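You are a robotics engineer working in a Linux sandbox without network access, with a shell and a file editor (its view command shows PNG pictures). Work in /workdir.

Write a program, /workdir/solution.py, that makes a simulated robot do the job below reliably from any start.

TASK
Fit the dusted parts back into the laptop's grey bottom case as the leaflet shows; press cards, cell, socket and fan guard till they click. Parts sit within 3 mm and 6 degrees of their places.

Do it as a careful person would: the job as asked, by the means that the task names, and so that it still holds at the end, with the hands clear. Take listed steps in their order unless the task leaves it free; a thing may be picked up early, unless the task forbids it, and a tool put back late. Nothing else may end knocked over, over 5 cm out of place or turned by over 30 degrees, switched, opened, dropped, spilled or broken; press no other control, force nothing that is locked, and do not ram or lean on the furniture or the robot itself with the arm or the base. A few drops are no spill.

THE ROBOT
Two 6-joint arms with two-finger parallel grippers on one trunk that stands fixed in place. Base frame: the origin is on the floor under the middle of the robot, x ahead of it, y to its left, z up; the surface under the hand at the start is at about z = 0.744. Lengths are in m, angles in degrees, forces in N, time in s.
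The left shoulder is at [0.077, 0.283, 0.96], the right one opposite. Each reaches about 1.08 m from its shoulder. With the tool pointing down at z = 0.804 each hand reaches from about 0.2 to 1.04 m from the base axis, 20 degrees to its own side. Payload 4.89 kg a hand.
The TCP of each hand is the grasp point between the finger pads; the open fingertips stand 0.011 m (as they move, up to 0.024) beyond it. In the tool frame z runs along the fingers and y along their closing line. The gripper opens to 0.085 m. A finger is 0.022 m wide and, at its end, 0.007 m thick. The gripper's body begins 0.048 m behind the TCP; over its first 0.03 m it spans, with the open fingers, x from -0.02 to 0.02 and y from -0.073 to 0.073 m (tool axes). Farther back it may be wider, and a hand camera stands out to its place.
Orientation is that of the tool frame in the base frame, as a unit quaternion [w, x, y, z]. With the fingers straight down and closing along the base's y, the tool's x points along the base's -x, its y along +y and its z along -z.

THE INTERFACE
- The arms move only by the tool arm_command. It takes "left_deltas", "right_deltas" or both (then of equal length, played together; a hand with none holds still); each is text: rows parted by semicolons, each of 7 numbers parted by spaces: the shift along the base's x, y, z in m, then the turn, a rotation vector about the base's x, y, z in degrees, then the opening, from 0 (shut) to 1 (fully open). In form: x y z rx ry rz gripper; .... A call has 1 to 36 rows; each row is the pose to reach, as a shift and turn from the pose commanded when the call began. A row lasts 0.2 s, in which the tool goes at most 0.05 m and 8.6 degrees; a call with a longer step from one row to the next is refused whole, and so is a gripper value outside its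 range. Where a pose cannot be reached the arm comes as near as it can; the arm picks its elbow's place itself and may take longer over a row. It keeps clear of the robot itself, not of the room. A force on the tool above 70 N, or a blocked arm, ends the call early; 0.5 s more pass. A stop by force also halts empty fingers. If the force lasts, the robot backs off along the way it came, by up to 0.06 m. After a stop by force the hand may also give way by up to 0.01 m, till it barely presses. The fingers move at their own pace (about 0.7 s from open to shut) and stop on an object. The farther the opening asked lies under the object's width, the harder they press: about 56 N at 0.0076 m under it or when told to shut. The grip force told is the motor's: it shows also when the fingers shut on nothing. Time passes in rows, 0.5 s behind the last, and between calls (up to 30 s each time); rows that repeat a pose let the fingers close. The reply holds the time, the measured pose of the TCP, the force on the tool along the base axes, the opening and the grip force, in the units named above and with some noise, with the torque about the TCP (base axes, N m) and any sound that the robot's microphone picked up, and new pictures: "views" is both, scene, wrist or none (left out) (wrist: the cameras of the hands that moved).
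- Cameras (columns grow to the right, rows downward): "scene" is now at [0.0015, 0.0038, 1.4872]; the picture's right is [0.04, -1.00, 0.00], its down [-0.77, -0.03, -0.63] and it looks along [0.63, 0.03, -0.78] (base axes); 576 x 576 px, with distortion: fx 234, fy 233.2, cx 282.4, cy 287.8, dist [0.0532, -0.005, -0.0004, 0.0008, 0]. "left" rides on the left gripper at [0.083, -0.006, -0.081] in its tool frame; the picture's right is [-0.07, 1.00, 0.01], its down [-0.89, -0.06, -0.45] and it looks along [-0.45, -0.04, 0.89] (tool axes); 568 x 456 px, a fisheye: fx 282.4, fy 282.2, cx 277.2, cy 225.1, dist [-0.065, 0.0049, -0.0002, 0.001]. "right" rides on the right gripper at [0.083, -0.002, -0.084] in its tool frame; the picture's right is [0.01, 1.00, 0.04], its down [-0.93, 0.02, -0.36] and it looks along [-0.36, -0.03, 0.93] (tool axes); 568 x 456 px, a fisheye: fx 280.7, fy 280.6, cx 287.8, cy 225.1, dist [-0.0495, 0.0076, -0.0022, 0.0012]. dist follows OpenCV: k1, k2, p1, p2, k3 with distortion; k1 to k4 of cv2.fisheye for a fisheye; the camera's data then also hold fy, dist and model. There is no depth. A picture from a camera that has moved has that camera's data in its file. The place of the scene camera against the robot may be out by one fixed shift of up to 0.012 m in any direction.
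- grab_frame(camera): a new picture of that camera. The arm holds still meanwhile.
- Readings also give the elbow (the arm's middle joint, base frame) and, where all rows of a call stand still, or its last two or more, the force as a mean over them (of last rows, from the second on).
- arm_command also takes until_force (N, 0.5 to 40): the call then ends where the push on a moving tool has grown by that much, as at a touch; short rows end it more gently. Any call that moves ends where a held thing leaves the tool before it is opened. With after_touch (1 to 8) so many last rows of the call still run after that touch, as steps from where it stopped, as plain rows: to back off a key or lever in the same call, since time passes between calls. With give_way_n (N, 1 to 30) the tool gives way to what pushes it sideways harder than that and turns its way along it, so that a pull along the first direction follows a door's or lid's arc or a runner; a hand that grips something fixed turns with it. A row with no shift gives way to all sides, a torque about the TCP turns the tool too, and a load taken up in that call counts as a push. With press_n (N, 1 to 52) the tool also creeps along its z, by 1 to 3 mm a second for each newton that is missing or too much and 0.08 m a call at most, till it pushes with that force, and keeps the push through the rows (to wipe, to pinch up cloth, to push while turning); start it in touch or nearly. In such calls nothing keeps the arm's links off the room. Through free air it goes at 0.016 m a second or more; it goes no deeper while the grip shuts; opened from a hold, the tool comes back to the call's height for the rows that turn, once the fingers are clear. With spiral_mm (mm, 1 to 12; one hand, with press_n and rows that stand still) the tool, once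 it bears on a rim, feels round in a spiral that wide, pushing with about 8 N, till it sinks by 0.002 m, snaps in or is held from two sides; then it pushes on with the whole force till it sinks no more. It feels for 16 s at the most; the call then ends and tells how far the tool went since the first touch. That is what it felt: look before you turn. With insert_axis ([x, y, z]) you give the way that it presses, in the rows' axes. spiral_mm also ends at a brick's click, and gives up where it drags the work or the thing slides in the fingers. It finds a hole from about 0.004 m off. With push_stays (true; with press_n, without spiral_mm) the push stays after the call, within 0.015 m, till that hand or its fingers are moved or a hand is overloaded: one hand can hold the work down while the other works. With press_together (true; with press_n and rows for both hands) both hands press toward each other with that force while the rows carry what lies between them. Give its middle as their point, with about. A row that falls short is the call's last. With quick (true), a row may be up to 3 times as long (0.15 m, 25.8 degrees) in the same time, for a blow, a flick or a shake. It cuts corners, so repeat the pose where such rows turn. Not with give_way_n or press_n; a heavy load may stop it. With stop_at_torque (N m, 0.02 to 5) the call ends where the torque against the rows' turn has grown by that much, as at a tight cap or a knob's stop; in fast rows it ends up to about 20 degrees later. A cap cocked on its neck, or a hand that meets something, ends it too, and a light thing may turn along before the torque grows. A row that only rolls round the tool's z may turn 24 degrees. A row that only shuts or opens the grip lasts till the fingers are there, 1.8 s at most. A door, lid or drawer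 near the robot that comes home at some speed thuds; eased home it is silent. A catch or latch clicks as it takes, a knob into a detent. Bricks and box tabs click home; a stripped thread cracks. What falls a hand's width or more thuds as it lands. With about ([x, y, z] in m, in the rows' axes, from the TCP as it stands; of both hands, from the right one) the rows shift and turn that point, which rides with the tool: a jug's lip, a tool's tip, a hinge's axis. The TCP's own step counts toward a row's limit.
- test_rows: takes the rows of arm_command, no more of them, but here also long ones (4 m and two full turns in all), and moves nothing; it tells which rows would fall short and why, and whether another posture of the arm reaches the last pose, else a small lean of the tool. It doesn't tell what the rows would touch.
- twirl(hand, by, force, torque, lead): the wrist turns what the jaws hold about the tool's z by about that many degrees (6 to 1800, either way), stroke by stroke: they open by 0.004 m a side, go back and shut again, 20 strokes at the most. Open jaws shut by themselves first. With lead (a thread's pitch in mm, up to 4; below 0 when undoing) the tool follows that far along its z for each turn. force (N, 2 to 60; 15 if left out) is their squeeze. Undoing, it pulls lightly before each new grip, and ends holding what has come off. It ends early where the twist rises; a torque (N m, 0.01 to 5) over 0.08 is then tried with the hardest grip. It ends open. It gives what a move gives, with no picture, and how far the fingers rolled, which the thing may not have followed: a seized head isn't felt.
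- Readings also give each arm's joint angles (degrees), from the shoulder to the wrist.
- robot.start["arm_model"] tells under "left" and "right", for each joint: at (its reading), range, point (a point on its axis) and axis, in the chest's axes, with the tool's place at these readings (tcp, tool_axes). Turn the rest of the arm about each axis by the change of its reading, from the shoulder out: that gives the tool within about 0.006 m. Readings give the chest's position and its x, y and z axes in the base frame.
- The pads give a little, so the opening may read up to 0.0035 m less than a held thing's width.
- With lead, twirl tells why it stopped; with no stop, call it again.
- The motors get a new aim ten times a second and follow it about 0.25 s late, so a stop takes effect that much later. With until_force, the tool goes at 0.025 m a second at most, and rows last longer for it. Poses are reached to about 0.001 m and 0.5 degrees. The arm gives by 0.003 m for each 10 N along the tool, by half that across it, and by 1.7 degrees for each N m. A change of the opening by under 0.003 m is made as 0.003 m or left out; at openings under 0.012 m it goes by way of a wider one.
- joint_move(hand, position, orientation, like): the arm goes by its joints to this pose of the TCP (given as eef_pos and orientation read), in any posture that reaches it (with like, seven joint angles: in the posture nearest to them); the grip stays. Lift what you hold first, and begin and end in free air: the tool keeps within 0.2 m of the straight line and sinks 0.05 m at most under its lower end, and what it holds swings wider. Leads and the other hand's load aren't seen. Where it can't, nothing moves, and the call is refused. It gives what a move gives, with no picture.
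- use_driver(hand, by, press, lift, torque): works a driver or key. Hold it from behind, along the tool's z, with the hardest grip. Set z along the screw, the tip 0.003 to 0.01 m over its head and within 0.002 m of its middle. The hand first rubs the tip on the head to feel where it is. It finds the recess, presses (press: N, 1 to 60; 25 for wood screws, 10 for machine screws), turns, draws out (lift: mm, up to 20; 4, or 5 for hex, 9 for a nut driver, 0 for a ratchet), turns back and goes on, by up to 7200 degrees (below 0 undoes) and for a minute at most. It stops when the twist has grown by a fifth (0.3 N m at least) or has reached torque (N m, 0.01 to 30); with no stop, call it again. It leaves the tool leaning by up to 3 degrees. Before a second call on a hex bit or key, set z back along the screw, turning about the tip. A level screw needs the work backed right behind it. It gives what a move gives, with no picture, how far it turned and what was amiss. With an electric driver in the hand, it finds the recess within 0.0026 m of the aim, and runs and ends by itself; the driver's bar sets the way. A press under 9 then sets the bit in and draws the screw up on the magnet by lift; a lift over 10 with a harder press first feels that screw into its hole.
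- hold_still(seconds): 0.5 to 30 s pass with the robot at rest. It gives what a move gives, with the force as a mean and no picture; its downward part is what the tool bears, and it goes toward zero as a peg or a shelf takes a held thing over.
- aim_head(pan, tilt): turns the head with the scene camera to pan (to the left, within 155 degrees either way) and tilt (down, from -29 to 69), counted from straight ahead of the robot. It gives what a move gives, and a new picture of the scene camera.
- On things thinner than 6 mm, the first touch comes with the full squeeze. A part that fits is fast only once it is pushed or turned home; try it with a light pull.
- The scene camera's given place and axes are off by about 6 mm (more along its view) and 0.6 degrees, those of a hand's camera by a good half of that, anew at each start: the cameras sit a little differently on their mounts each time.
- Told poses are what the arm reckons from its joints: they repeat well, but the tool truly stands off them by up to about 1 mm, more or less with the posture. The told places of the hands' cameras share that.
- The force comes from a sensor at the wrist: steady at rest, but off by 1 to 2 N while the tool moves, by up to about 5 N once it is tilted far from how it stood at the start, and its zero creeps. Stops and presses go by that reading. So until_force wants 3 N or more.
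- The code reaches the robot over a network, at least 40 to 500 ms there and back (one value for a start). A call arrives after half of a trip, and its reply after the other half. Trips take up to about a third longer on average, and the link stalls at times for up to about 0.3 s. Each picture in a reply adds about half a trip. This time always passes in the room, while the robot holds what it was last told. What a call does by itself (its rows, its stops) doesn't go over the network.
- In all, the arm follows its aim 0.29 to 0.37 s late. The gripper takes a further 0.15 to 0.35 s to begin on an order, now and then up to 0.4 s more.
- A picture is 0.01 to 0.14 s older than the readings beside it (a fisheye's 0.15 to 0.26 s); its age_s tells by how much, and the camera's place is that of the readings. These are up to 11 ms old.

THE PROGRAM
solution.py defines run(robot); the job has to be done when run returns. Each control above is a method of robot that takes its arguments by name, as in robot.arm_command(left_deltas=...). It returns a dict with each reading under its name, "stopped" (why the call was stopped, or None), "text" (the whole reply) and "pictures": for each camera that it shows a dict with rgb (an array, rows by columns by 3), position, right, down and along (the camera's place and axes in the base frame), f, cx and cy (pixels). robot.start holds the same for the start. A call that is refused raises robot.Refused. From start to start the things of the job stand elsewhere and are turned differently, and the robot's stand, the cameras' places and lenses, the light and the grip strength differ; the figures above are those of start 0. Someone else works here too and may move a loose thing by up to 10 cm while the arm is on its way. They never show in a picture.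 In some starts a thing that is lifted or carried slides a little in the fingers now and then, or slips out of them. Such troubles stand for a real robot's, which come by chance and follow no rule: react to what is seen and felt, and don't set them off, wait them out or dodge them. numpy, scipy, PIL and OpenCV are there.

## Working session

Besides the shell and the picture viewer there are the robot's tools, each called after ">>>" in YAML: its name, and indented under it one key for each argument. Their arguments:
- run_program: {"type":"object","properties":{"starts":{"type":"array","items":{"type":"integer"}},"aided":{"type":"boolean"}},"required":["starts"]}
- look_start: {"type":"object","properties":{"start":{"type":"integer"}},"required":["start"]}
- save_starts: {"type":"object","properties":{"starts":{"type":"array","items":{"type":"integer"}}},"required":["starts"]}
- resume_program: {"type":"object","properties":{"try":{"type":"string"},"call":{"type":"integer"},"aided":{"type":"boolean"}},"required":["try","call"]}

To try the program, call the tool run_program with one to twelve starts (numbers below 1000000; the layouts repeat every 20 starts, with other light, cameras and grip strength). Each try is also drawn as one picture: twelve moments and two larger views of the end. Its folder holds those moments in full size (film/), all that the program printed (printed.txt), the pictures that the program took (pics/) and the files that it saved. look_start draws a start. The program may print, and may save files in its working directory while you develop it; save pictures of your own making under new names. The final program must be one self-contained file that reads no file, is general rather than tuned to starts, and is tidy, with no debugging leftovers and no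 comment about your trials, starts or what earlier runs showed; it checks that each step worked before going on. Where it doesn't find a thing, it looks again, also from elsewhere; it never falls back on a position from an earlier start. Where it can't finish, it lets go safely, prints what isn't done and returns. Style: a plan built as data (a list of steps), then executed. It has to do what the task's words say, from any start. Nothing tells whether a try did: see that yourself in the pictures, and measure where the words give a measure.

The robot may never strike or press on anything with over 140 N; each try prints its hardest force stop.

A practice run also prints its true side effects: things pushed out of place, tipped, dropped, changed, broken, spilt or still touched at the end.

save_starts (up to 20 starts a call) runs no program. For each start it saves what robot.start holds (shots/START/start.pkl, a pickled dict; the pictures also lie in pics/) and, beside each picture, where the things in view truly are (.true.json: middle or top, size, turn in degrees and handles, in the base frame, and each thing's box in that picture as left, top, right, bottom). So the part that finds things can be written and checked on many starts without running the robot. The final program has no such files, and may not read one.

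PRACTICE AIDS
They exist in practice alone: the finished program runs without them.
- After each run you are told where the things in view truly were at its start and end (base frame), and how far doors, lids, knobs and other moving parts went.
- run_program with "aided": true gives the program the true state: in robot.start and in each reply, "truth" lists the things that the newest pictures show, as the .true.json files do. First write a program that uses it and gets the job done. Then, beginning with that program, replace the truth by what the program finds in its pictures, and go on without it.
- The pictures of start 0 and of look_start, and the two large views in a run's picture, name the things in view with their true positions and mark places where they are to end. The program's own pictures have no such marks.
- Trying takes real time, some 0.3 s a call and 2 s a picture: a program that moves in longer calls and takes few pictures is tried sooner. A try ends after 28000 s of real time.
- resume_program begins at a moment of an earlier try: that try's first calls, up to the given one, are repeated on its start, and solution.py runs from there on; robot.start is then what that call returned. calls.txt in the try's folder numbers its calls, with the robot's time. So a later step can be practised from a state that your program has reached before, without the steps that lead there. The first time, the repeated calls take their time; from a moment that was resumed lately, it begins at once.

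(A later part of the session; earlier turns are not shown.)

```bash
cd /workdir; cat src/p4_vision.py src/p5_arm.py
```

```text
# ------------------------------------------------------------------------------------------ vision

def tone(rgb):
    """Log brightness and two log colour ratios; shadows change only the first."""
    mix = np.float32([[1 / 3, 1, -0.5], [1 / 3, -1, -0.5], [1 / 3, 0, 1]])
    return np.log(np.float32(rgb) + 15) @ mix


def sample(image, pixels):
    pixels = np.float32(pixels)
    return cv2.remap(image, pixels[..., 0], pixels[..., 1], cv2.INTER_LINEAR, borderMode=cv2.BORDER_REPLICATE)


class Lens:
    """What has been learnt about a camera: how it really sits, and its colour cast."""

    def __init__(self):
        self.mount = np.eye(4)
        self.gain = np.ones(3, np.float32)


class Picture:
    """hand is the pose of the tool that carries the camera; riders are the (shape, pose on the tool) in front of it."""

    def __init__(self, data, lens, hand=None, riders=()):
        self.rgb, self.lens, self.hand, self.riders = np.asarray(data["rgb"]), lens, hand, list(riders)
        self.fisheye = data.get("model") == "fisheye"
        self.focal = np.array([data["f"], data.get("fy", data["f"])])
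        self.middle = np.array([data["cx"], data["cy"]])
        self.dist = np.array(data.get("dist", np.zeros(5)), float)
        self.told = np.eye(4)
        self.told[:3, :3] = Rotation.from_matrix(np.array([data["right"], data["down"], data["along"]]).T).as_matrix()
        self.told[:3, 3] = np.array(data["position"]) * 1000

    @property
    def pose(self):
        return self.told @ self.lens.mount

    @property
    def eye(self):
        return self.pose[:3, 3]

    def in_tool_frame(self):
        other = copy.copy(self)
        other.told, other.hand = inv(self.hand) @ self.told, np.eye(4)
        return other

    def project(self, points):
        local, k = apply(inv(self.pose), points), self.dist
        if self.fisheye:
            out = np.hypot(local[..., 0], local[..., 1]) + 1e-9
            angle = np.arctan2(out, local[..., 2])
            flat = local[..., :2] * (angle * np.polyval([*k[::-1], 1], angle ** 2) / out)[..., None]
        else:
            flat = np.clip(local[..., :2] / np.maximum(local[..., 2:], 1), -2, 2)
            flat = flat * np.polyval([k[4], k[1], k[0], 1], norm(flat) ** 2)[..., None]
        return flat * self.focal + self.middle

    def inside(self, pixels):
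        size = np.array(self.rgb.shape[1::-1])
        framed = np.all((pixels > 4) & (pixels < size - 5), -1)
        return framed & (norm(pixels - self.middle) < 0.47 * size[0]) if self.fisheye else framed

    def shows(self, points, covers=()):
        """Which points are in the picture, and not behind the fingers or the other (shape, pose) covers."""
        shown = self.inside(self.project(points))
        for shape, pose in [*((shape, self.hand @ pose) for shape, pose in self.riders), *covers]:
            eye, local = apply(inv(pose), self.eye), apply(inv(pose), points)
            near = shown & (norm(np.cross(unit(local - eye), eye)) < shape.extent)
            if near.any():
                shown[near] = shape.cast(eye, local[near])[0] > norm(local[near] - eye)
        return shown

    def smoothed(self, blur):
        return cv2.GaussianBlur(np.float32(self.rgb), (0, 0), blur) * self.lens.gain

    @cached_property
    def image(self):
        return self.smoothed(0.6)

    def tones(self, points):
        return tone(sample(self.image, self.project(points)[None])[0])

    def flattened(self, places):
        """The picture as it falls on a grid of places, and which of them show."""
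        coarse = places[2::4, 2::4]
        shown = np.uint8(self.shows(coarse.reshape(-1, 3))).reshape(coarse.shape[:2])
        shrink = norm(places[0, 1] - places[0, 0]) * self.focal[0] / (self.eye[2] - places[0, 0, 2])
        image = sample(self.smoothed(max(0.3, 0.3 * shrink)), self.project(places))
        return image, cv2.resize(shown, places.shape[1::-1]) > 0


def level_grid(pose, size, pitch):
    x, y = (np.arange(-side / 2, side / 2, pitch) for side in np.broadcast_to(size, 2))
    return apply(pose, np.dstack(np.broadcast_arrays(x, y[:, None], 0)))


def likeness(tones, colour, shade=0.25):
    """From 0 to 1: how well tones go with the colours of these numbers, allowing for shade and gloss."""
    wanted = tone(RGB)[colour]
    hue, seen = wanted[..., 1:], tones[..., 1:]
    fullness = np.clip(np.sum(seen * hue, -1) / (np.sum(hue * hue, -1) + 1e-6), 0.6, 1.4)
    hue_error = norm(seen - fullness[..., None] * hue) / (0.14 + 0.1 * norm(hue))
    light_error = np.maximum(abs(tones[..., 0] - wanted[..., 0]) - shade, 0) / 0.4
    return np.exp(-0.5 * (hue_error ** 2 + light_error ** 2))


class Overview:
    """A view from straight above, stitched from pictures, in which to search for shapes."""

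    def __init__(self, pictures, pose, size, pitch):
        self.pictures, self.pose, self.pitch = pictures, pose, pitch
        self.places = level_grid(pose, size, pitch)
        total, weights = 0, 1e-30
        for picture in pictures:
            image, shown = picture.flattened(self.places)
            weight = (shown * unit(picture.eye - self.places)[..., 2] ** 40)[..., None]
            total, weights = total + weight * image, weights + weight
        shown = cv2.erode(np.uint8(weights > 1e-25), np.ones((3, 3)))
        self.image = np.float32(total / weights)
        tones = tone(self.image)
        self.colours = [None] + [np.float32(likeness(tones, colour) * shown) for colour in range(1, len(NAMES))]
        slopes = cv2.Scharr(tones, -1, 1, 0, scale=1 / 16) + 1j * cv2.Scharr(tones, -1, 0, 1, scale=1 / 16)
        grain = shown * np.sum(slopes ** 2, 2) / (np.sum(abs(slopes) ** 2, 2) + 0.15 ** 2)
        self.edges = []
        for heading in np.arange(12) * np.pi / 12:
            match = np.float32(np.maximum(-(grain * np.exp(-2j * heading)).real, 0) ** 2)
            self.edges.append((match + 2 * cv2.dilate(match, np.ones((3, 3)))) / 3)

    def search(self, shape, count=4):
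        """The likeliest level poses of the shape, as (score, pose), the best first. Bare tray round it counts in favour."""
        points, colours = shape.patches
        rim, ways = shape.edge_points[shape.outline], shape.edge_ways[shape.outline]
        margin, span = int(norm(shape.surround).max() / self.pitch) + 2, shape.radius / self.pitch
        stride = 1 if span < 14 else 2
        rows, columns = self.places.shape[:2]
        colour_maps = {colour: np.pad(self.colours[colour], margin) / len(points) for colour in set(colours)}
        tray_maps = [np.pad(self.colours[NAMES.index("tray")], margin) / len(shape.surround)] * len(shape.surround)
        edge_maps = [np.pad(edges, margin) / len(rim) for edges in self.edges]

        def summed(layers, places):
            total = np.zeros(self.places[::stride, ::stride].shape[:2], np.float32)
            for layer, (x, y, _) in zip(layers, np.round(places / self.pitch).astype(int) + margin):
                total += layer[y:y + rows:stride, x:x + columns:stride]
            return total

        found = []
        for yaw in np.linspace(0, 360, 4 * max(6, round(span / 2 + 1)), endpoint=False):
            headings = np.round((np.degrees(np.arctan2(ways[:, 1], ways[:, 0])) + yaw) / 15).astype(int) % 12
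            score = np.sqrt(summed([colour_maps[colour] for colour in colours], apply(frame(yaw=yaw), points))
                            * summed([edge_maps[heading] for heading in headings], apply(frame(yaw=yaw), rim)))
            score *= 0.8 + 0.2 * summed(tray_maps, apply(frame(yaw=yaw), shape.surround))
            for _ in range(count):
                _, best, _, (column, row) = cv2.minMaxLoc(score)
                found.append((best, self.places[row * stride, column * stride], yaw))
                cv2.circle(score, (column, row), int(span / stride / 2) + 1, 0, -1)
        chosen = []
        for score, place, yaw in sorted(found, key=lambda entry: -entry[0]):
            if all(norm(place - other) > shape.radius / 2 or abs(wrap((yaw - turn) * shape.folds)) > 50 * shape.folds
                   for _, other, turn in chosen) and len(chosen) < count:
                chosen.append((score, place, yaw))
        face = np.median(points[:, 2])
        return [(score, raised(frame(*place, yaw + yaw_of(self.pose)), -face)) for score, place, yaw in chosen]


def edge_candidates(picture, shape, pose, reach, covers):
    """Looks across each visible edge sample for the picture's three best edges within reach (pixels).

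    Gives their distances and strengths, and how each distance answers to a nudge of the pose.
    """
    among = np.flatnonzero(picture.shows(apply(pose, shape.edge_points), covers))
    if len(among):
        among, across, change = shape.edges_seen(apply(inv(pose), picture.eye), among)
    if not len(among):
        return np.zeros((0, 3)), np.zeros((0, 3)), np.zeros((0, 6)), among
    points = shape.edge_points[among]
    pixels = picture.project(apply(pose, points))
    flow = np.stack([picture.project(apply(pose, points + 0.1 * axis)) - pixels for axis in np.eye(3)], -1) * 10
    along = unit(np.einsum("nij,nj->ni", flow, shape.edge_ways[among]))
    normal = along[:, ::-1] * (1, -1)
    normal *= np.sign(np.einsum("ni,nij,nj->n", normal, flow, across))[:, None]
    shift = np.einsum("ni,nij->nj", normal, flow)

    steps = np.arange(-np.ceil(reach) - 1, np.ceil(reach) + 1.1, 0.5)
    line = pixels[:, None] + steps[:, None] * normal[:, None]
    profile = sum(sample(picture.image, line + side * along[:, None]) for side in (-1.3, 0, 1.3)) / 3
    slope = profile[:, 2:] - profile[:, :-2]
    signed = np.einsum("nsc,nc->ns", slope, unit(np.nan_to_num(change)))
    response = np.where((norm(change) > 55)[:, None], signed, norm(slope))
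    before, here, after = response[:, :-2], response[:, 1:-1], response[:, 2:]
    peak = np.where((here > before) & (here >= after) & (here > 0), here, 0)
    place = steps[2:-2] + 0.25 * (after - before) / np.maximum(2 * here - before - after, 1e-6)
    best = np.argsort(-peak, 1)[:, :3]
    peak, place = np.take_along_axis(peak, best, 1), np.take_along_axis(place, best, 1)
    faint = 5 + 0.05 * profile.mean((1, 2))[:, None]
    strength = peak ** 2 / (peak ** 2 + faint ** 2) * np.sqrt(peak / (peak[:, :1] + 1e-6))
    return np.where(peak > 0, place, 0), strength, np.c_[shift, np.radians(np.cross(points, shift))], among


def fit(shape, pose, pictures, doubt, reach=6.0, covers=(), expected=None):
    """Fits the shape's edges to the pictures. doubt is how far off the expected pose may be, per axis.

    Gives the pose, the share of the visible edge samples that lie on an edge, and their number.
    """
    expected = pose if expected is None else expected
    stiffness = 1 / np.square(np.array(doubt, float))
    for reach in (reach, (reach + 3) / 2.5, 2.5):
        found = [edge_candidates(picture, shape, pose, reach, covers)[:3] for picture in pictures]
        place, strength, answer = (np.vstack(column) for column in zip(*found))
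        if len(place) < 8:
            return pose, 0.0, len(place)
        change, strain = np.zeros(6), offset(expected, pose)
        for spread in np.geomspace(reach / 2, max(reach / 6, 0.55), 8):
            belief = strength * np.exp(-0.5 * ((place - (answer @ change)[:, None]) / spread) ** 2)
            belief /= (belief.sum(1, keepdims=True) + 0.4) * spread ** 2 * max(1, len(place) / 60)
            change = np.linalg.solve((answer.T * belief.sum(1)) @ answer + np.diag(stiffness),
                                     answer.T @ (belief * place).sum(1) - stiffness * strain)
        pose = pose @ nudge(change)
    agreement = strength * np.exp(-0.5 * ((place - (answer @ change)[:, None]) / 0.7) ** 2)
    return pose, float(agreement.max(1).mean()), len(place)


def best_fit(fits):
    return max(fits, key=lambda result: result[1])


def colour_match(shape, pose, pictures):
    """From 0 to 1: how well the pictures show all of the shape's colours at this pose."""
    points, colours = apply(pose, shape.patches[0]), shape.patches[1]
    matches = []
    for picture in pictures:
        tones = picture.tones(points)
        tones[:, 0] -= np.clip(np.median((tones - tone(RGB)[colours])[:, 0]), -0.6, 0.3)
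        matches.append(likeness(tones, colours))
    kinds, counts = np.unique(colours, return_counts=True)
    best = [np.mean(np.array(matches)[:, colours == kind], 1).max() for kind in kinds]
    return float(np.exp(np.average(np.log(np.maximum(best, 0.02)), weights=counts + counts.mean())))


def measure(shape, rough, pictures):
    """The pose of a part that the first picture shows about here, however high and aslant it lies."""
    ray = rough[:3, 3] - pictures[0].eye
    slants = [(0, 0)] + [(8, 0), (-8, 0), (0, 8), (0, -8)] * int(shape.radius > 33)
    heights = (-6, 0, 6) if shape.radius < 100 else (-4, 4, 12, 20)
    starts = [frame(*ray * height / ray[2]) @ rough @ frame(0, 0, 0, 0, *slant) for height in heights for slant in slants]
    fits = sorted((fit(shape, start, pictures, (5, 5, 5, 6, 6, 8), 6 + shape.radius / 20) for start in starts),
                  key=lambda result: -result[1])
    free = best_fit(fit(shape, pose, pictures, (5, 5, 5, 6, 6, 8), 4) for pose, _, _ in fits[:3])
    level = fit(shape, levelled(free[0]), pictures, (5, 5, 5, 0.2, 0.2, 8), 4)
    return level if level[1] > free[1] - 0.025 else free


def calibrate(pictures, spot, size=300, pitch=0.5):
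    """Finds how a camera really sits on its hand: rays from two pictures to the same speck must meet."""
    lens, specks, pairs = pictures[0].lens, [], []
    places = level_grid(frame(*spot), size, pitch)
    sift = cv2.SIFT_create(900, contrastThreshold=0.012, enable_precise_upscale=True)
    for picture in pictures:
        image, shown = picture.flattened(places)
        keys, looks = sift.detectAndCompute(np.uint8(np.sqrt(np.clip(image.mean(2), 0, 255) * 255)), np.uint8(shown))
        specks.append((places[0, 0] + pitch * np.reshape([(*key.pt, 0) for key in keys], (-1, 3)), looks))
    for (i, (first, first_looks)), (j, (second, second_looks)) in itertools.combinations(enumerate(specks), 2):
        if min(len(first), len(second)) > 10 and norm(pictures[i].eye - pictures[j].eye) > 25:
            matches = [(best.distance, best.queryIdx, best.trainIdx)
                       for best, rival in cv2.BFMatcher().knnMatch(first_looks, second_looks, k=2)
                       if best.distance < 0.7 * rival.distance]
            pairs += [(i, j, *first[a], *second[b]) for _, a, b in sorted(matches) if norm(first[a] - second[b]) < 25][:80]
    if len(pairs) < 100:
        return False
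    pairs = np.array(pairs)
    told = np.array([picture.told for picture in pictures])[pairs[:, :2].astype(int)]
    poses = told @ lens.mount
    rays = unit(np.einsum("nkij,nki->nkj", poses[..., :3, :3], pairs[:, 2:].reshape(-1, 2, 3) - poses[..., :3, 3]))

    def gaps(mount):
        poses = told @ nudge(mount)
        ways = np.einsum("nkij,nkj->nki", poses[..., :3, :3], rays)
        return np.sum(unit(np.cross(ways[:, 0], ways[:, 1])) * (poses[:, 0, :3, 3] - poses[:, 1, :3, 3]), 1)

    rough = least_squares(gaps, np.zeros(6), loss="soft_l1", f_scale=0.3)
    result = least_squares(gaps, rough.x, loss="cauchy", f_scale=0.15)
    lens.mount = nudge(result.x)
    return np.median(abs(result.fun)) < 0.6


# -------------------------------------------------------------------------------------------- arms

HAND_LENGTH = 242.3
WRIST_OFFSET = 99.7


class Trouble(Exception):
    """Something didn't go as it should."""


def twist_and_swing(pose):
    """Splits a tool orientation into a turn about the vertical and the lean that is left."""
    turn = Rotation.from_matrix(pose[:3, :3] @ DOWN[:3, :3])
    twist = np.degrees(2 * np.arctan2(*turn.as_quat()[2:]))
    return wrap(twist), (Rotation.from_euler("z", -twist, degrees=True) * turn).as_rotvec(degrees=True)


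class Arm:
    def __init__(self, robot, side):
        self.robot, self.side, self.lens = robot, side, Lens()
        self.floor = None       # the height of the case's floor, as this arm reckons it
        self.clicked = False
        self.note(robot.start)
        self.opening = min(self.width, WIDE)
        self.camera = apply(inv(self.pose), self.picture().eye)
        model = robot.start["arm_model"][side]
        joints, across = np.array(model["point"]) * 1000, np.array(model["axis"][1])
        self.base = joints[0] + np.array(robot.start["chest position"]) * 1000
        self.length = norm(np.cross(np.diff(joints[2:5], axis=0), across)).sum()
        self.sidestep = (joints[6] - joints[0]) @ across

    def note(self, reply):
        self.reply = reply
        self.pose = np.eye(4)
        self.pose[:3, :3] = Rotation.from_quat(np.roll(reply[self.side + "_orientation"], -1)).as_matrix()
        self.pose[:3, 3] = np.array(reply[self.side + "_eef_pos"]) * 1000
        self.width = reply[self.side + "_gripper_width"] * 1000
        self.force = np.array(reply[self.side + "_wrist_force"])
        self.holding = reply[self.side + "_finger_force"] > 8 and self.width > 1
        self.clicked |= any(sound in str(reply.get("heard")) for sound in ("snap", "click"))

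    def posture(self, pose):
        """How much of the arm's length is left at this pose, where the shoulder points and how the wrist is rolled."""
        wrist = pose[:3, 3] - HAND_LENGTH * pose[:3, 2] - self.base
        heading = np.arctan2(wrist[1], wrist[0]) - np.arcsin(np.clip(self.sidestep / norm(wrist[:2]), -1, 1))
        across = np.array([-np.sin(heading), np.cos(heading), 0])
        back = unit(np.cross(across, pose[:3, 2]))
        wrist += WRIST_OFFSET * back - (wrist @ across) * across
        return self.length - norm(wrist), np.degrees(heading), np.degrees(np.arctan2(*(back @ pose[:3, 1::-1])))

    def reaches(self, pose, spare=7):
        left, _, roll = self.posture(pose)
        return spare < left < 550 and abs(roll) < 171

    def way(self, start, end):
        """The start as place, twist and swing, and their change up to the end, turning the way the wrist can go."""
        ends = []
        for pose in (start, end):
            (twist, swing), joints = twist_and_swing(pose), sum(self.posture(pose)[1:])
            ends.append(np.r_[pose[:3, 3], joints + wrap(twist - joints), swing])
        return ends[0], ends[1] - ends[0]

    def path(self, start, end, stride):
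        first, change = self.way(start, end)
        count = int(max(norm(change[:3]) / stride, np.hypot(change[3], 1.2 * norm(change[4:])) / 7.6)) + 1
        steps = np.linspace(first, first + change, count + 1)[1:]
        return [frame(*step[:4]) @ nudge([0, 0, 0, *step[4:]]) @ DOWN for step in steps]

    def move(self, *targets, opening=None, stride=45, rest=0, **options):
        """Goes through the poses and rests so many rows. Gives why it was stopped, or None.

        The rows count from the measured pose, so each move makes up for the error that the last one left.
        """
        self.opening = self.opening if opening is None else float(np.clip(opening, 0, WIDE))
        origin = self.pose
        stops = [origin, *(targets or [origin])]
        poses = [pose for leg in zip(stops, stops[1:]) for pose in self.path(*leg, stride)] + stops[-1:] * rest
        while poses:
            rows = []
            while poses and len(rows) < 36 and (not rows or norm(rows[-1][3:6]) < 150):
                goal = poses.pop(0)
                turn = Rotation.from_matrix(goal[:3, :3] @ origin[:3, :3].T).as_rotvec(degrees=True)
                rows.append(np.r_[(goal - origin)[:3, 3] / 1000, turn, self.opening / WIDE])
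            text = "; ".join(" ".join(f"{value:.6f}" for value in row) for row in rows)
            try:
                self.note(self.robot.arm_command(**{self.side + "_deltas": text}, **options))
            except self.robot.Refused as refusal:
                raise Trouble(refusal) from refusal
            if self.reply["stopped"]:
                return self.reply["stopped"]
            origin = goal
        return None

    def picture(self):
        data = self.robot.grab_frame(camera=self.side)["pictures"][self.side]
        return Picture(data, self.lens, self.pose, [(gripper_shape(self.width), np.eye(4))])

    def viewpoints(self, spot, height, twist, lean, slant):
        """Poses with the camera this high over a spot, and how far each strays from what is asked."""
        ahead = height * np.tan(np.radians(slant))
        bearing = np.degrees(np.arctan2(*(spot - self.base)[1::-1]))
        for back, turn in itertools.product(range(0, 45, 4), (0, 20, -20, 60, -60, 100, -100, 140, -140)):
            pose = (frame(*spot, bearing, -back) @ frame(yaw=twist + turn - bearing)
                    @ frame(-ahead, 0, height, pitch=-lean) @ DOWN @ frame(*-self.camera))
            yield raised(pose, max(0, spot[2] + 55 - pose[2, 3])), back + abs(turn) / 5

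    def hull(self, opening):
        """The outermost points of the hand, in the tool frame."""
        return np.vstack([corners((0, 0, fingertip(opening)), FINGER_WIDTH, opening + 14),
                          corners((0, 0, -48), 40, 146), corners(self.camera + (0, 0, 10), 50, 50)])

    def park(self):
        rest = frame(*self.base + (390, np.sign(self.base[1]) * 130, 40), np.clip(twist_and_swing(self.pose)[0], -100, 100))
        self.move(raised(self.pose, 15), rest @ DOWN)
```

```bash
cd /workdir/dev; cat rec.py lg.py res.sh t15.py mv.sh mv.py; cat show.py full.py lib.py dry.py; ls /workdir/src/p[1-9]*.py
```

```text
import pickle, time, sys
np.set_printoptions(precision=2, suppress=True, linewidth=200)
_picture = Arm.picture
_count = [0]
def _rec_picture(self):
    p = _picture(self)
    p.n = _count[0]; _count[0] += 1
    with open('pics.pkl', 'ab') as f:
        pickle.dump(dict(png=cv2.imencode('.png', p.rgb)[1], told=p.told, focal=p.focal, middle=p.middle, dist=p.dist, side=self.side, tool=self.pose, width=self.width,
                         mount=self.lens.mount, gain=self.lens.gain), f)
    return p
Arm.picture = _rec_picture
def LOG(*a):
    with open('log.txt', 'a') as f: print(*a, file=f)
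def _f(v): return ' '.join('%.2f'%x for x in np.ravel(v))
_move = Arm.move
_calls=[0]
def _rec_move(self, *targets, **kw):
    want = targets[-1] if targets else self.pose
    r = _move(self, *targets, **kw)
    extra = {k: v for k, v in self.reply.items() if not k.startswith(('left', 'right', 'chest', 'head', 'stopped')) and k not in ('text', 'pictures', 'truth', 'time_s', 'stopped')}
    if len(targets) < 2 or r:
        e = Rotation.from_matrix(self.pose[:3,:3] @ want[:3,:3].T).as_rotvec(degrees=True)
        LOG('   mv t%.0f' % self.reply['time_s'], self.side[0], {k: (round(v,1) if isinstance(v,float) else v) for k, v in kw.items() if k not in ('rest', 'stride')}, 'z %.1f' % self.pose[2,3], 'err', _f((self.pose - want)[:3, 3]), '|', _f(e), 'F', np.round(self.force,1), 'w %.1f' % self.width,
            'g %.0f' % self.reply[self.side + '_finger_force'], ('STOP' if 'as was asked' in r else r) if r else '', extra or '')
    if kw.get('press_n') or kw.get('spiral_mm') or r:
        with open('texts.txt', 'a') as f: print(kw, [l for l in self.reply['text'].split('\n') if not l.startswith(('left_', 'right_', 'chest', 'head'))], file=f)
    return r
Arm.move = _rec_move
_fit = fit
_depth = [0]
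def fit(shape, pose, pictures, doubt, *a, **kw):
    r = _fit(shape, pose, pictures, doubt, *a, **kw)
    who = sys._getframe(1).f_code.co_name
    if not _depth[0] and not who.startswith('<'):
        LOG('  fit', who, shape.name, 'pics', [p.n for p in pictures], 'moved', _f(offset(pose, r[0])), 'score %.2f n %d' % r[1:3])
        with open('fits.pkl', 'ab') as f: pickle.dump((who, shape.name, [(p.n, inv(p.pose) @ r[0]) for p in pictures], r[1]), f)
    return r
_measure = measure
def measure(shape, rough, pictures, *a, **kw):
    _depth[0] += 1
    r = _measure(shape, rough, pictures, *a, **kw)
    _depth[0] -= 1
    LOG('  measure', shape.name, 'pics', [p.n for p in pictures], 'at', np.round(r[0][:3,3],1), 'yaw %.1f tilt %.1f' % (yaw_of(r[0]), tilt_of(r[0])), 'e %.2f c %.2f' % (r[1], colour_match(shape, r[0], pictures)))
    with open('fits.pkl', 'ab') as f: pickle.dump(('measure', shape.name, [(p.n, inv(p.pose) @ r[0]) for p in pictures], r[1]), f)
    return r
def _wrap(name, show):
    inner = getattr(Job, name)
    def outer(self, *a, **kw):
        try: r = inner(self, *a, **kw)
        except Trouble as t:
            LOG(' TROUBLE', name, t); raise
        s = show(self, a, r)
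        if s: LOG(' ' + name.upper(), s)
        return r
    setattr(Job, name, outer)
def _hold(j, r):
    at = (inv(frame(*r.grip.at, r.grip.across - 90)) @ r.carrying)[0, 3] - (inv(frame(*r.grip.at, r.grip.across - 90)) @ r.grip.tool(r.lean))[0, 3]
    return '%s w%d lean %d slide %.0f' % (r.arm.side[0], r.grip.width, r.lean, at) + (' stand%.1f' % r.stand) * int(r.stand > 0.5) + ' camlow' * int(apply(r.goal @ r.carrying, r.arm.camera)[2] - j.case[2, 3] < 90) + ' RELAY' * int(norm((apply(j.case, STOPOVER) - r.goal[:3, 3])[:2]) < 5)
_wrap('choose', lambda j, a, r: _hold(j, r))
_wrap('find_case', lambda j, a, r: 'floor %.2f mount %s' % (j.arm.floor, _f(offset(np.eye(4), j.arm.lens.mount))))
_wrap('find', lambda j, a, r: r and '%s at %s tilt %.0f' % (r.part.name, np.round((inv(j.case) @ r.pose)[:3, 3]), tilt_of(r.pose)))
_wrap('attempt', lambda j, a, r: None)
class _Counter:
    def __init__(s, robot): s.robot, s.start, s.n = robot, robot.start, 0
    def __getattr__(s, k):
        f = getattr(s.robot, k)
        if k == 'Refused': return f
        def g(**kw):
            s.n += 1
            return f(**kw)
        return g
def _pic_state(p): return dict(rgb=p.rgb, told=p.told, focal=p.focal, middle=p.middle, dist=p.dist, fisheye=p.fisheye, hand=p.hand, n=p.n)
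def save_state(job, name):
    pickle.dump(dict(case=job.case, done=[PLAN.index(s) for s in job.done], arm=job.arms.index(job.arm),
                     arms=[{k: v for k, v in a.__dict__.items() if k not in ('robot', 'lens', 'reply')} for a in job.arms], lens=[a.lens.__dict__ for a in job.arms],
                     views={job.arms.index(a): [_pic_state(p) for p in v] for a, v in job.views.items()}), open('state_%s.pkl' % name, 'wb'))
    LOG(' STATE', name, 'call', job.robot.n)
def load_state(robot, path):
    d = pickle.load(open(path, 'rb')); job = Job.__new__(Job); job.robot = robot; job.arms = []
    for a, l in zip(d['arms'], d['lens']):
        A = Arm.__new__(Arm); A.__dict__.update(a); A.robot = robot; A.lens = Lens(); A.lens.__dict__.update(l); A.reply = robot.start; job.arms.append(A)
    job.case, job.arm = d['case'], job.arms[d['arm']]
    shapes = {s.name: s for s in globals().values() if isinstance(s, Shape)}
    job.done = [PLAN[k] for k in d.get('done',[])]; job.views = {}; job.snags = []; job.last_seen = None
    for k, v in d['views'].items():
        job.views[job.arms[k]] = []
        for r in v:
            p = Picture.__new__(Picture); p.__dict__.update(r); p.lens = job.arms[k].lens; p.riders = [(gripper_shape(85), np.eye(4))]; job.views[job.arms[k]].append(p)
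    return job
_carry_out = Job.carry_out
def _carry_out_saving(self, step):
    try: _carry_out(self, step); ok = True
    except Trouble: ok = False
    LOG(' FIT_PART %s %s t=%.0f' % (step.part.name, ok, self.arm.reply['time_s']))
    if isinstance(self.robot, _Counter): save_state(self, str(PLAN.index(step)))
    if not ok: raise Trouble('failed')
Job.carry_out = _carry_out_saving
_prepare = Job.prepare
def _prepare_saving(self):
    _prepare(self)
    if isinstance(self.robot, _Counter): save_state(self, 'p')
Job.prepare = _prepare_saving
_run = run
def run(robot): _run(_Counter(robot))
import sys,re,glob,numpy as np
# lg.py RUN [part ...] : one compact line per part
for d in sorted(glob.glob('/workdir/runs/%s*'%sys.argv[1])):
  print('==',d.split('/')[-1])
  for b in open(d+'/log.txt').read().split(' STATE'):
    m=re.search(r'FIT_PART (.*) (True|False)',b);name=m.group(1) if m else 'x'
    if len(sys.argv)>2 and not any(a in name or (a=='bad' and 'TROUBLE' in b) for a in sys.argv[2:]): continue
    o=[];best=None;state='find_case'
    for l in b.split('\n')[1:]:
        if l.startswith('  measure'):
            e,c=map(float,re.search(r' e (\S+) c (\S+)',l).groups());n=re.search(r'\[(\d+),',l).group(1)
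            if best and best[0]==n: best[1].append(e*c**.5);o.pop()
            else: best=(n,[e*c**.5])
            o.append('see#%s '%n+'/'.join('%d'%(100*v) for v in sorted(best[1])[::-1][:2]))
        elif l.startswith('  fit'):
            w=l.split()[1];v=np.array(re.search(r'moved (.*) score',l).group(1).split(),float);sc=float(re.search(r'score (\S+)',l).group(1));n=re.search(r'\[(\d+),',l).group(1)
            big=abs(v[:3]).max()>.9 or abs(v[3:]).max()>2.5
            if w=='misfit' or big or sc<.55: o.append('%s#%s'%(w[:4],n)+'(%.1f %.1f %.1f%s)'%(*v[:3],' r%.0f,%.0f,%.0f'%tuple(v[3:]) if abs(v[3:]).max()>2 else '')+('s%d'%(sc*100) if sc<.6 else ''))
            state=w
        elif 'CHOOSE' in l: o.append(re.sub(r' (lean|slide|cant) -?0| flip \d+','',l[8:]))
        elif ' mv ' in l:
            e=np.array(re.search(r'err (.*) \|',l).group(1).split(),float);F=np.array(re.search(r'F \[(.*?)\]',l).group(1).split(),float)
            if 'until_force' in l:
                if state=='seat': o.append('v%.1f'%(e[2]-3))
                elif state=='find_case': o.append('touch%.1f'%(e[2]-4))
                elif 'STOP' in l and state=='pick': o.append('BLOCK%.1f'%e[2])
            if 'heard' in l: o.append(re.search(r"heard': '(.*?)'",l).group(1)+'@%.0f/%.0f'%(F[2],np.hypot(*F[:2])))
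            if 'stopped' in l: o.append('!'+l[l.index('):')+2:][:28])
        elif 'TROUBLE' in l: o.append('**'+l[9:50]+'**')
        elif 'FIND_CASE' in l: o.append(l[11:23])
        elif 'FIT_PART' in l: o.append(l.split()[-1]+(' FAILED' if 'False' in l else ''))
    if o: print(name[:7],':',' '.join(o))
#!/bin/bash
# res.sh RUN STATE FROM TO : builds a solution that resumes; prints the call number
d=$(ls -d /workdir/runs/$1*); n=$(grep "STATE $2 " $d/log.txt | awk '{print $4}'); echo $(basename $d) call $n
cat > x.py <<F
def run(robot):
    job=load_state(_Counter(robot),'$d/state_$2.pkl');job.robot.n=$n
    for step in PLAN[$3:$4]: job.carry_out(step)
F
./mk.sh rec.py x.py
from lib import *
exec('def _hold'+open('rec.py').read().split('def _hold')[1].split('_wrap(')[0])
Ground.add_foam=lambda s,x:None
for s in map(int,sys.argv[1:]) if sys.argv[1:] else range(20):
    job=Job(Fake(s));job.case,things=layout(s);o=[];t0=time.time()
    for step in PLAN:
        k=next((k for k,t in enumerate(things) if t[0] is step.part),None)
        if k is not None:
            pose=things.pop(k)[1]
            if step.part is GUARD: pose=raised(pose,-0)
            try: h=job.choose(Sighting(step.part,pose,None),job.case@step.in_case);job.arm=h.arm;h.arm.pose=h.goal@h.carrying;d=_hold(job,h).replace(' lean 0','').replace(' slide 0','').replace(' slide -0','').replace('lean ','L').replace('slide ','S').replace(' ','')
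            except Trouble as t: d='NONE'
            o.append(step.part.name[:3]+':'+d)
        job.done.append(step)
    print(s,'%.0fs'%(time.time()-t0),' '.join(o))
#!/bin/bash
# mv.sh RUN FROMPATTERN : terse move log
cat /workdir/runs/$1*/log.txt | sed -n "/$2/,\$p" | sed -e "s/{'stops so far.*//" -e 's/ | .* F / F/' -e 's/   mv t[0-9]* [lr] //' -e "s/{}//" -e "s/'//g" -e 's/until_force/uf/' -e 's/opening/o/' -e 's/  */ /g' | cut -c1-120
from vt import *
import pickle
from base0 import rz,rx,ry
def views(P,o,maxd=0.17):
    out=[]
    for p in P:
        uv=project(p,o);d=np.linalg.norm(p['position']-o)
        if 15<uv[1]<255 and 50<uv[0]<520 and d<maxd: out.append((d,p))
    return [p for d,p in sorted(out,key=lambda a:a[0])]
def sweep(P,o,yaw,w,h,res,zs,win=1.5):
    "o origin; sizes in mm"
    o=np.array(o,float);best=None
    m=np.zeros(P[0]['rgb'].shape[:2],np.float32); cv2.circle(m,(284,226),275,1,-1);m[262:]=0;m[:2]=0
    Q=[dict(p,rgb=np.dstack([p['rgb'].astype(np.float32),m])) for p in P]
    C=[];cols=[]
    for z in zs:
        V=np.array([top(p,o[0],o[1],o[2]+z/1000,yaw,w/1000,h/1000,res/1000) for p in Q])
        nh,nw=V.shape[1:3]
        X=o+((np.arange(nw)-(nw-1)/2)[None,:,None]*rz(yaw)[:,0]-(np.arange(nh)-(nh-1)/2)[:,None,None]*rz(yaw)[:,1])*res/1000
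        W=np.array([(v[...,3]>0.99)*np.exp(-(np.linalg.norm(X-p['position'],axis=2)/0.12)**4) for v,p in zip(V,P)],np.float32)+1e-9;W/=W.sum(0)
        G=np.log(np.clip(V[...,:3],0,255)+15);G=np.array([g-cv2.GaussianBlur(g,(0,0),2.0/res) for g in G])
        mu=(G*W[...,None]).sum(0);c=(np.abs(G-mu).sum(3)*W).sum(0)
        C.append(cv2.GaussianBlur(c,(0,0),win*0.4/res));cols.append((V[...,:3]*W[...,None]).sum(0).clip(0,255).astype(np.uint8))
    k=np.argmin(C,0);cols=np.array(cols)
    return np.array(zs)[k],np.take_along_axis(cols,k[None,...,None],0)[0]
def ticks(im,res,c=(0,0),step=5,up=1,lines=False):
    im=cv2.resize(np.ascontiguousarray(im),None,fx=up,fy=up,interpolation=cv2.INTER_CUBIC);res=res/up;h,w=im.shape[:2]
    xs=[x for x in range(-400,400,step) if abs(x-c[0])<w*res/2];ys=[y for y in range(-400,400,step) if abs(y-c[1])<h*res/2]
    for x in xs:
        u=int(round((x-c[0])/res+(w-1)/2))
        if x%(2*step)==0:cv2.putText(im,str(x),(u-8,h-4),0,0.38,(255,255,0),1,cv2.LINE_AA)
        for y in ys:
            v=int(round(-(y-c[1])/res+(h-1)/2));r=2 if x%(2*step)==0 and y%(2*step)==0 else 1
            cv2.line(im,(u-r,v),(u+r,v),(255,0,255),1);cv2.line(im,(u,v-r),(u,v+r),(255,0,255),1)
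    for y in ys:
        if y%(2*step)==0:cv2.putText(im,str(y),(1,int(round(-(y-c[1])/res+(h-1)/2))+4),0,0.38,(255,255,0),1,cv2.LINE_AA)
    return im
def hcol(Z,lo,hi):
    im=cv2.applyColorMap(np.clip((Z-lo)/(hi-lo)*255,0,255).astype(np.uint8),cv2.COLORMAP_TURBO)[:,:,::-1].copy();return im
def bar(lo,hi,w):
    b=hcol(np.tile(np.linspace(lo,hi,w),(22,1)),lo,hi)
    for z in range(int(np.ceil(lo)),int(hi)+1): 
        u=int((z-lo)/(hi-lo)*(w-1));cv2.line(b,(u,0),(u,5),(255,255,255),1);cv2.putText(b,str(z),(u-4,18),0,0.4,(255,255,255),1,cv2.LINE_AA)
    return b
def zoom(p,o,size,n=400):
    d=o-p['position'];d/=np.linalg.norm(d);u=np.cross(d,[0,0,1]);u/=np.linalg.norm(u);v=np.cross(d,u)
    return gam(plane(p,o,u,v,size/1000,size/1000*.8,size/1000/n,cv2.INTER_LANCZOS4))
def quad(P,o,size,n=400,k=4):
    o=np.array(o);vs=views(P,o,0.2);out=[];az=[]
    for p in vs:
        d=o-p['position'];a=np.degrees(np.arctan2(d[1],d[0]))
        if all(abs((a-b+180)%360-180)>55 for b in az): az.append(a);out.append(zoom(p,o,size,n))
    return (out+[out[0]*0]*4)[:k]
def focus(P,o,yaw,w,h,zs,res=0.25,n=8):
    o=np.array(o);vs=views(P,o,0.19)[:n];sc=[]
    for z in zs:
        G=[]
        for p in vs:
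            g=np.log(top(p,o[0],o[1],o[2]+z/1000,yaw,w/1000,h/1000,res/1000).astype(np.float32)+15);g=g-cv2.GaussianBlur(g,(0,0),1.5/res);G.append(g/g.std())
        sc.append((np.mean(G,0)**2).mean())
    return round(float(zs[int(np.argmax(sc))]),2),round(float(max(sc)),2),len(vs)
def mean_view(P,o,yaw,w,h,res,n=8,maxd=0.19):
    o=np.array(o);vs=views(P,o,maxd)[:n]
    return np.mean([top(p,o[0],o[1],o[2],yaw,w/1000,h/1000,res/1000) for p in vs],0)
from lib import *
# show.py RUN who:part[:k] ...
d=glob.glob('/workdir/runs/%s*'%sys.argv[1])[0];P=load_run(sys.argv[1]);F=[]
with open(d+'/fits.pkl','rb') as f:
    while True:
        try:F.append(pickle.load(f))
        except Exception:break
shapes={s.name:s for s in list(globals().values()) if isinstance(s,Shape)}
ims=[];N=int(os.environ.get('N',380));pad=float(os.environ.get('PAD',1.6))
for a in sys.argv[2:]:
    n,*w=a.split(':');n=int(n);p=P[n]
    c=[(f[3],f[1],T) for f in F for k,T in f[2] if k==n and (not w or w[0] in f[0] or w[0] in f[1])]
    if w and w[0]=='raw' or not c: ims.append(cv2.resize(gam(p.rgb),(N,N*456//568)));continue
    _,name,T=max(c,key=lambda e:e[0]-shapes[e[1]].radius/100)
    im=overlay(p,shapes[name],p.pose@T,N,pad if shapes[name].radius<80 else 1.05,draw=len(w)<2);cv2.putText(im,a,(4,14),0,.5,(255,255,0));ims.append(im)
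save('a',grid(ims,int(os.environ.get('C',4))))
from lib import *
# full.py RUN n n ... : whole pictures with every fit drawn
d=glob.glob('/workdir/runs/%s*'%sys.argv[1])[0];P=load_run(sys.argv[1]);F=[]
with open(d+'/fits.pkl','rb') as f:
    while True:
        try:F.append(pickle.load(f))
        except Exception:break
shapes={s.name:s for s in list(globals().values()) if isinstance(s,Shape)}
ims=[];Z=float(os.environ.get('Z',1.5))
for a in sys.argv[2:]:
    p=P[int(a)];im=cv2.resize(gam(p.rgb),None,fx=Z,fy=Z,interpolation=cv2.INTER_CUBIC)
    for f in F:
        for k,T in f[2]:
            if k!=p.n or os.environ.get('RAW'):continue
            sh=shapes[f[1]];T=p.pose@T;am=np.flatnonzero(p.shows(apply(T,sh.edge_points)))
            if not len(am):continue
            am=sh.edges_seen(apply(inv(T),p.eye),am)[0]
            for q in p.project(apply(T,sh.edge_points[am])): im[tuple(np.int32(np.round((q[::-1]+.5)*Z-.5)))]=(255,0,255)
    cv2.putText(im,a,(int(40*Z),int(Z*90)),0,.5,(255,255,0));ims.append(im[int(70*Z):,int(30*Z):-int(30*Z)])
save('a',grid(ims,int(os.environ.get('C',2))))
import glob,pickle,json,os,time,sys
for _f in sorted(glob.glob('/workdir/src/p*.py')): exec(compile(open(_f).read(),_f,'exec'))
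from vt import save,grid,gam
np.set_printoptions(precision=2,suppress=True,linewidth=200)
def cal4():
    out=[];L={s:Lens() for s in('left','right')}
    for k,p in enumerate(pickle.load(open('/workdir/dev/cal4.pkl','rb'))):
        T=np.eye(4);T[:3,:3]=p['R'];T[:3,3]=p['p']*1000
        q=Picture(p,L[p['side']],[(gripper_shape(85),T)]);q.side=p['side'];q.k=k;q.tool=T;out.append(q)
    return out
def overlay(pic,shape,pose,n=420,pad=1.15,centre=None,rad=None,draw=True):
    c=apply(pose,[0,0,shape.height/2] if centre is None else centre);d=unit(c-pic.eye);u=unit(np.cross(pic.pose[:3,1],d));v=np.cross(d,u);r=(rad or shape.radius)*pad
    t=np.linspace(-r,r,n);X=c+t[None,:,None]*u+t[:,None,None]*v
    uv=np.float32(pic.project(X));im=gam(cv2.remap(pic.rgb,uv[...,0],uv[...,1],cv2.INTER_CUBIC))
    among=np.flatnonzero(pic.shows(apply(pose,shape.edge_points)))
    if len(among) and draw:
        among,_,ch=shape.edges_seen(apply(inv(pose),pic.eye),among)
        def pr(P):
            q=apply(pose,P)-pic.eye;q=q/(q@d)[:,None]*norm(c-pic.eye)+pic.eye-c
            return np.int32((np.c_[q@u,q@v]+r)/(2*r)*(n-1)*16)
        for a,b,s in zip(pr(shape.edge_points[among]-shape.edge_ways[among]*.3),pr(shape.edge_points[among]+shape.edge_ways[among]*.3),norm(ch)>55):
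            cv2.line(im,tuple(a),tuple(b),(255,0,255) if s else (255,0,0),1,cv2.LINE_AA,4)
    return im
def near(P,pose,shape,d=170,n=99):
    c=apply(pose,[0,0,shape.height])
    return sorted([p for p in P if norm(p.eye-c)<d and p.shows(apply(pose,shape.edge_points)).mean()>(0.6 if shape.radius<50 else 0.15)],key=lambda p:norm(p.eye-c))[:n]
def dims(shape,pose,pics,reach=3,maxd=180,only=None):
    "per solid: outward shift of each side, z of top and bottom"
    rows=[]
    for p in pics:
        pl,st,an,am=edge_candidates(p,shape,pose,reach,())
        k=norm(apply(pose,shape.edge_points[am])-p.eye)<maxd
        rows.append((pl[k],st[k],an[k],am[k]))
    pl,st,an,am=[np.concatenate(c) for c in zip(*rows)]
    for n,s in enumerate(shape.solids):
        k=shape.edge_solid[am]==n
        if k.sum()<5 or (only and n not in only): continue
        w=shape.edge_ways[am[k]];o=np.c_[w[:,1],-w[:,0]];A=an[k];top=abs(shape.edge_points[am[k],2]-s.top)<1e-6
        out=(A[:,:2]*o).sum(1);isx=abs(o[:,0])>.7
        J=np.c_[A[:,0],A[:,1],out*isx/2,out*~isx/2,A[:,2]*~top,A[:,2]*top];x=np.zeros(6)
        for sp in np.geomspace(reach/2,.5,12):
            b=st[k]*np.exp(-.5*((pl[k]-(J@x)[:,None])/sp)**2);b0=b.max(1);b/=b.sum(1,keepdims=True)+.4
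            x=np.linalg.solve((J.T*b.sum(1))@J+np.eye(6)*.3,J.T@(b*pl[k]).sum(1))
        c=s.outline.mean(0);sz=np.ptp(s.outline,axis=0) if len(s.outline)<5 else np.full(2,2*norm((s.outline[0]+s.outline[1])/2-c))
        print('  %2d %-6s %s c %7.2f %7.2f  size %6.2f %6.2f  z %5.2f %5.2f | d'%(n,s.colour,'box ' if len(s.outline)<5 else 'disc',*(np.r_[c,sz,s.bottom,s.top]+x)),x,'n',k.sum(),'ag %.2f/%.2f'%(b0[top].mean(),b0[~top].mean() if (~top).any() else 0))
S4=dict(MAINBOARD=(855,288,766,135),PROCESSOR=(607,157,762,91),PIPE=(711,331,754,-88),FAN=(674,400,754,-163),BATTERY=(886,-295,754,88),DISK=(773,-268,758,96),SPEAKER=(668,-192,754,91),PORTS=(781,-358,762,100),GUARD=(625,292,761,-81),MEMORY=(611,77,762,101),WIRELESS=(620,-102,762,-107),FLASH=(619,-165,762,90),CELL=(610,215,762,0),SOCKET=(634,-248,754,134),CASE=(788.1,21.9,759,-88.3))
def load_run(name,own=False):
    d=glob.glob('/workdir/runs/%s*'%name)[0];out=[];L={}
    with open(d+'/pics.pkl','rb') as f:
        while True:
            try: r=pickle.load(f)
            except Exception: break
            p=Picture.__new__(Picture);p.__dict__.update(r);p.rgb=cv2.imdecode(r['png'],1);p.png=None;p.fisheye=True;p.n=len(out)
            p.lens=L.setdefault(p.side,Lens());p.lens.mount=r['mount'];p.lens.gain=r['gain'];p.hand=p.tool;p.riders=[(gripper_shape(p.width),np.eye(4))];out.append(p)
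    return out
def mosaic(Q,pose,z,x0,x1,y0,y1,res=0.2,sig=35,gain=200):
    from mv import ticks
    xs=np.arange(x0,x1-1e-6,res)+res/2;ys=(np.arange(y0,y1-1e-6,res)+res/2)[::-1]
    X=apply(pose,np.dstack(np.broadcast_arrays(xs,ys[:,None],z)).reshape(-1,3)).reshape(len(ys),len(xs),3)
    acc=0;W=0
    for p in Q:
        c=X[5::10,5::10];m=cv2.resize(np.float32(p.shows(c.reshape(-1,3)).reshape(c.shape[:2])),X.shape[1::-1])>.99
        if not m.any(): continue
        w=m*np.exp(-(norm(X[...,:2]-p.eye[:2])/sig)**2)+1e-30
        im=np.log(np.float32(sample(p.rgb,p.project(X)))+10);im-=cv2.resize(cv2.GaussianBlur(cv2.resize(im.mean(2),None,fx=.1,fy=.1),(0,0),1/res),X.shape[1::-1])[...,None]
        acc=acc+im*w[...,None];W=W+w
    return ticks(np.clip(128+gain*acc/W[...,None],0,255).astype(np.uint8),res,((x0+x1)/2,(y0+y1)/2),step=10 if res>.15 else 5)
TN={'dusted mainboard':'MAINBOARD','laptop processor':'PROCESSOR','copper heat pipe':'PIPE','laptop fan':'FAN','laptop battery':'BATTERY','laptop disk':'DISK','laptop speaker':'SPEAKER','port board':'PORTS','steel fan guard':'GUARD','laptop memory card':'MEMORY','wireless card':'WIRELESS','flash card':'FLASH','clock cell':'CELL','charging socket':'SOCKET'}
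class Fake:
    def __init__(s,k): s.start=pickle.load(open(f'/workdir/shots/{k}/start.pkl','rb'))
    def grab_frame(s,camera): return s.start
def layout(s):
    seen={}
    for c in ['scene','left','right']:
        for t in json.load(open(f'/workdir/shots/{s}/pics/000_{c}.true.json'))['things']: seen[t['name'],tuple(t['centre'])]=t
    T=list(seen.values());by={t['name']:t for t in T}
    rel={'laptop processor':(-0.137,-0.131),'flash card':(0.185,-0.127),'wireless card':(0.122,-0.132)}
    A=np.array([complex(*v) for v in rel.values()]);B=np.array([complex(*by[k]['centre'][:2]) for k in rel])
    r=np.sum((B-B.mean())*np.conj(A-A.mean()));r/=abs(r);c=B.mean()+r*(complex(0.004,0.042)-A.mean())
    return frame(c.real*1000,c.imag*1000,by['flash card']['foot_top_z'][0]*1000-3.5,np.degrees(np.angle(r))),[(globals()[TN[t['name']]],frame(*np.array(t['centre'])*1000,t['yaw'])@frame(z=-t['size'][2]*500),t['tilt']) for t in T if t['name'] in TN]
def load_fits(name):
    F=[]
    with open(glob.glob('/workdir/runs/%s*'%name)[0]+'/fits.pkl','rb') as f:
        while True:
            try:F.append(pickle.load(f))
            except Exception:return F
SHAPES={s.name:s for s in list(globals().values()) if isinstance(s,Shape)}
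# dry run of solution.py on a kinematic dummy (pictures are the start's) to catch crashes
import sys,os,pickle,runpy,numpy as np
from scipy.spatial.transform import Rotation as R
os.makedirs('/tmp/dry',exist_ok=True);os.chdir('/tmp/dry');os.system('rm -f /tmp/dry/*')
class Dummy:
    class Refused(Exception):pass
    def __init__(s,k): s.start=pickle.load(open(f'/workdir/shots/{k}/start.pkl','rb'));s.now=dict(s.start,stopped=None);s.n=0
    def grab_frame(s,camera): return s.start
    def arm_command(s,**kw):
        s.n+=1
        if s.n>int(sys.argv[2]): print('ok so far');sys.exit()
        for side in('left','right'):
            if side+'_deltas' in kw:
                r=np.array(kw[side+'_deltas'].split(';')[-1].split(),float);n=s.now=dict(s.now)
                n[side+'_eef_pos']=np.array(n[side+'_eef_pos'])+r[:3];n[side+'_gripper_width']=r[6]*.085
                n[side+'_orientation']=np.roll((R.from_rotvec(r[3:6],degrees=True)*R.from_quat(np.roll(n[side+'_orientation'],-1))).as_quat(),1)
        return s.now
runpy.run_path('/workdir/solution.py')['run'](Dummy(sys.argv[1]))
/workdir/src/p1_geom.py
/workdir/src/p2_model.py
/workdir/src/p2x_grip.py
/workdir/src/p3_parts.py
/workdir/src/p4_vision.py
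/workdir/src/p5_arm.py
/workdir/src/p6_plan.py
/workdir/src/p7_job.py
```

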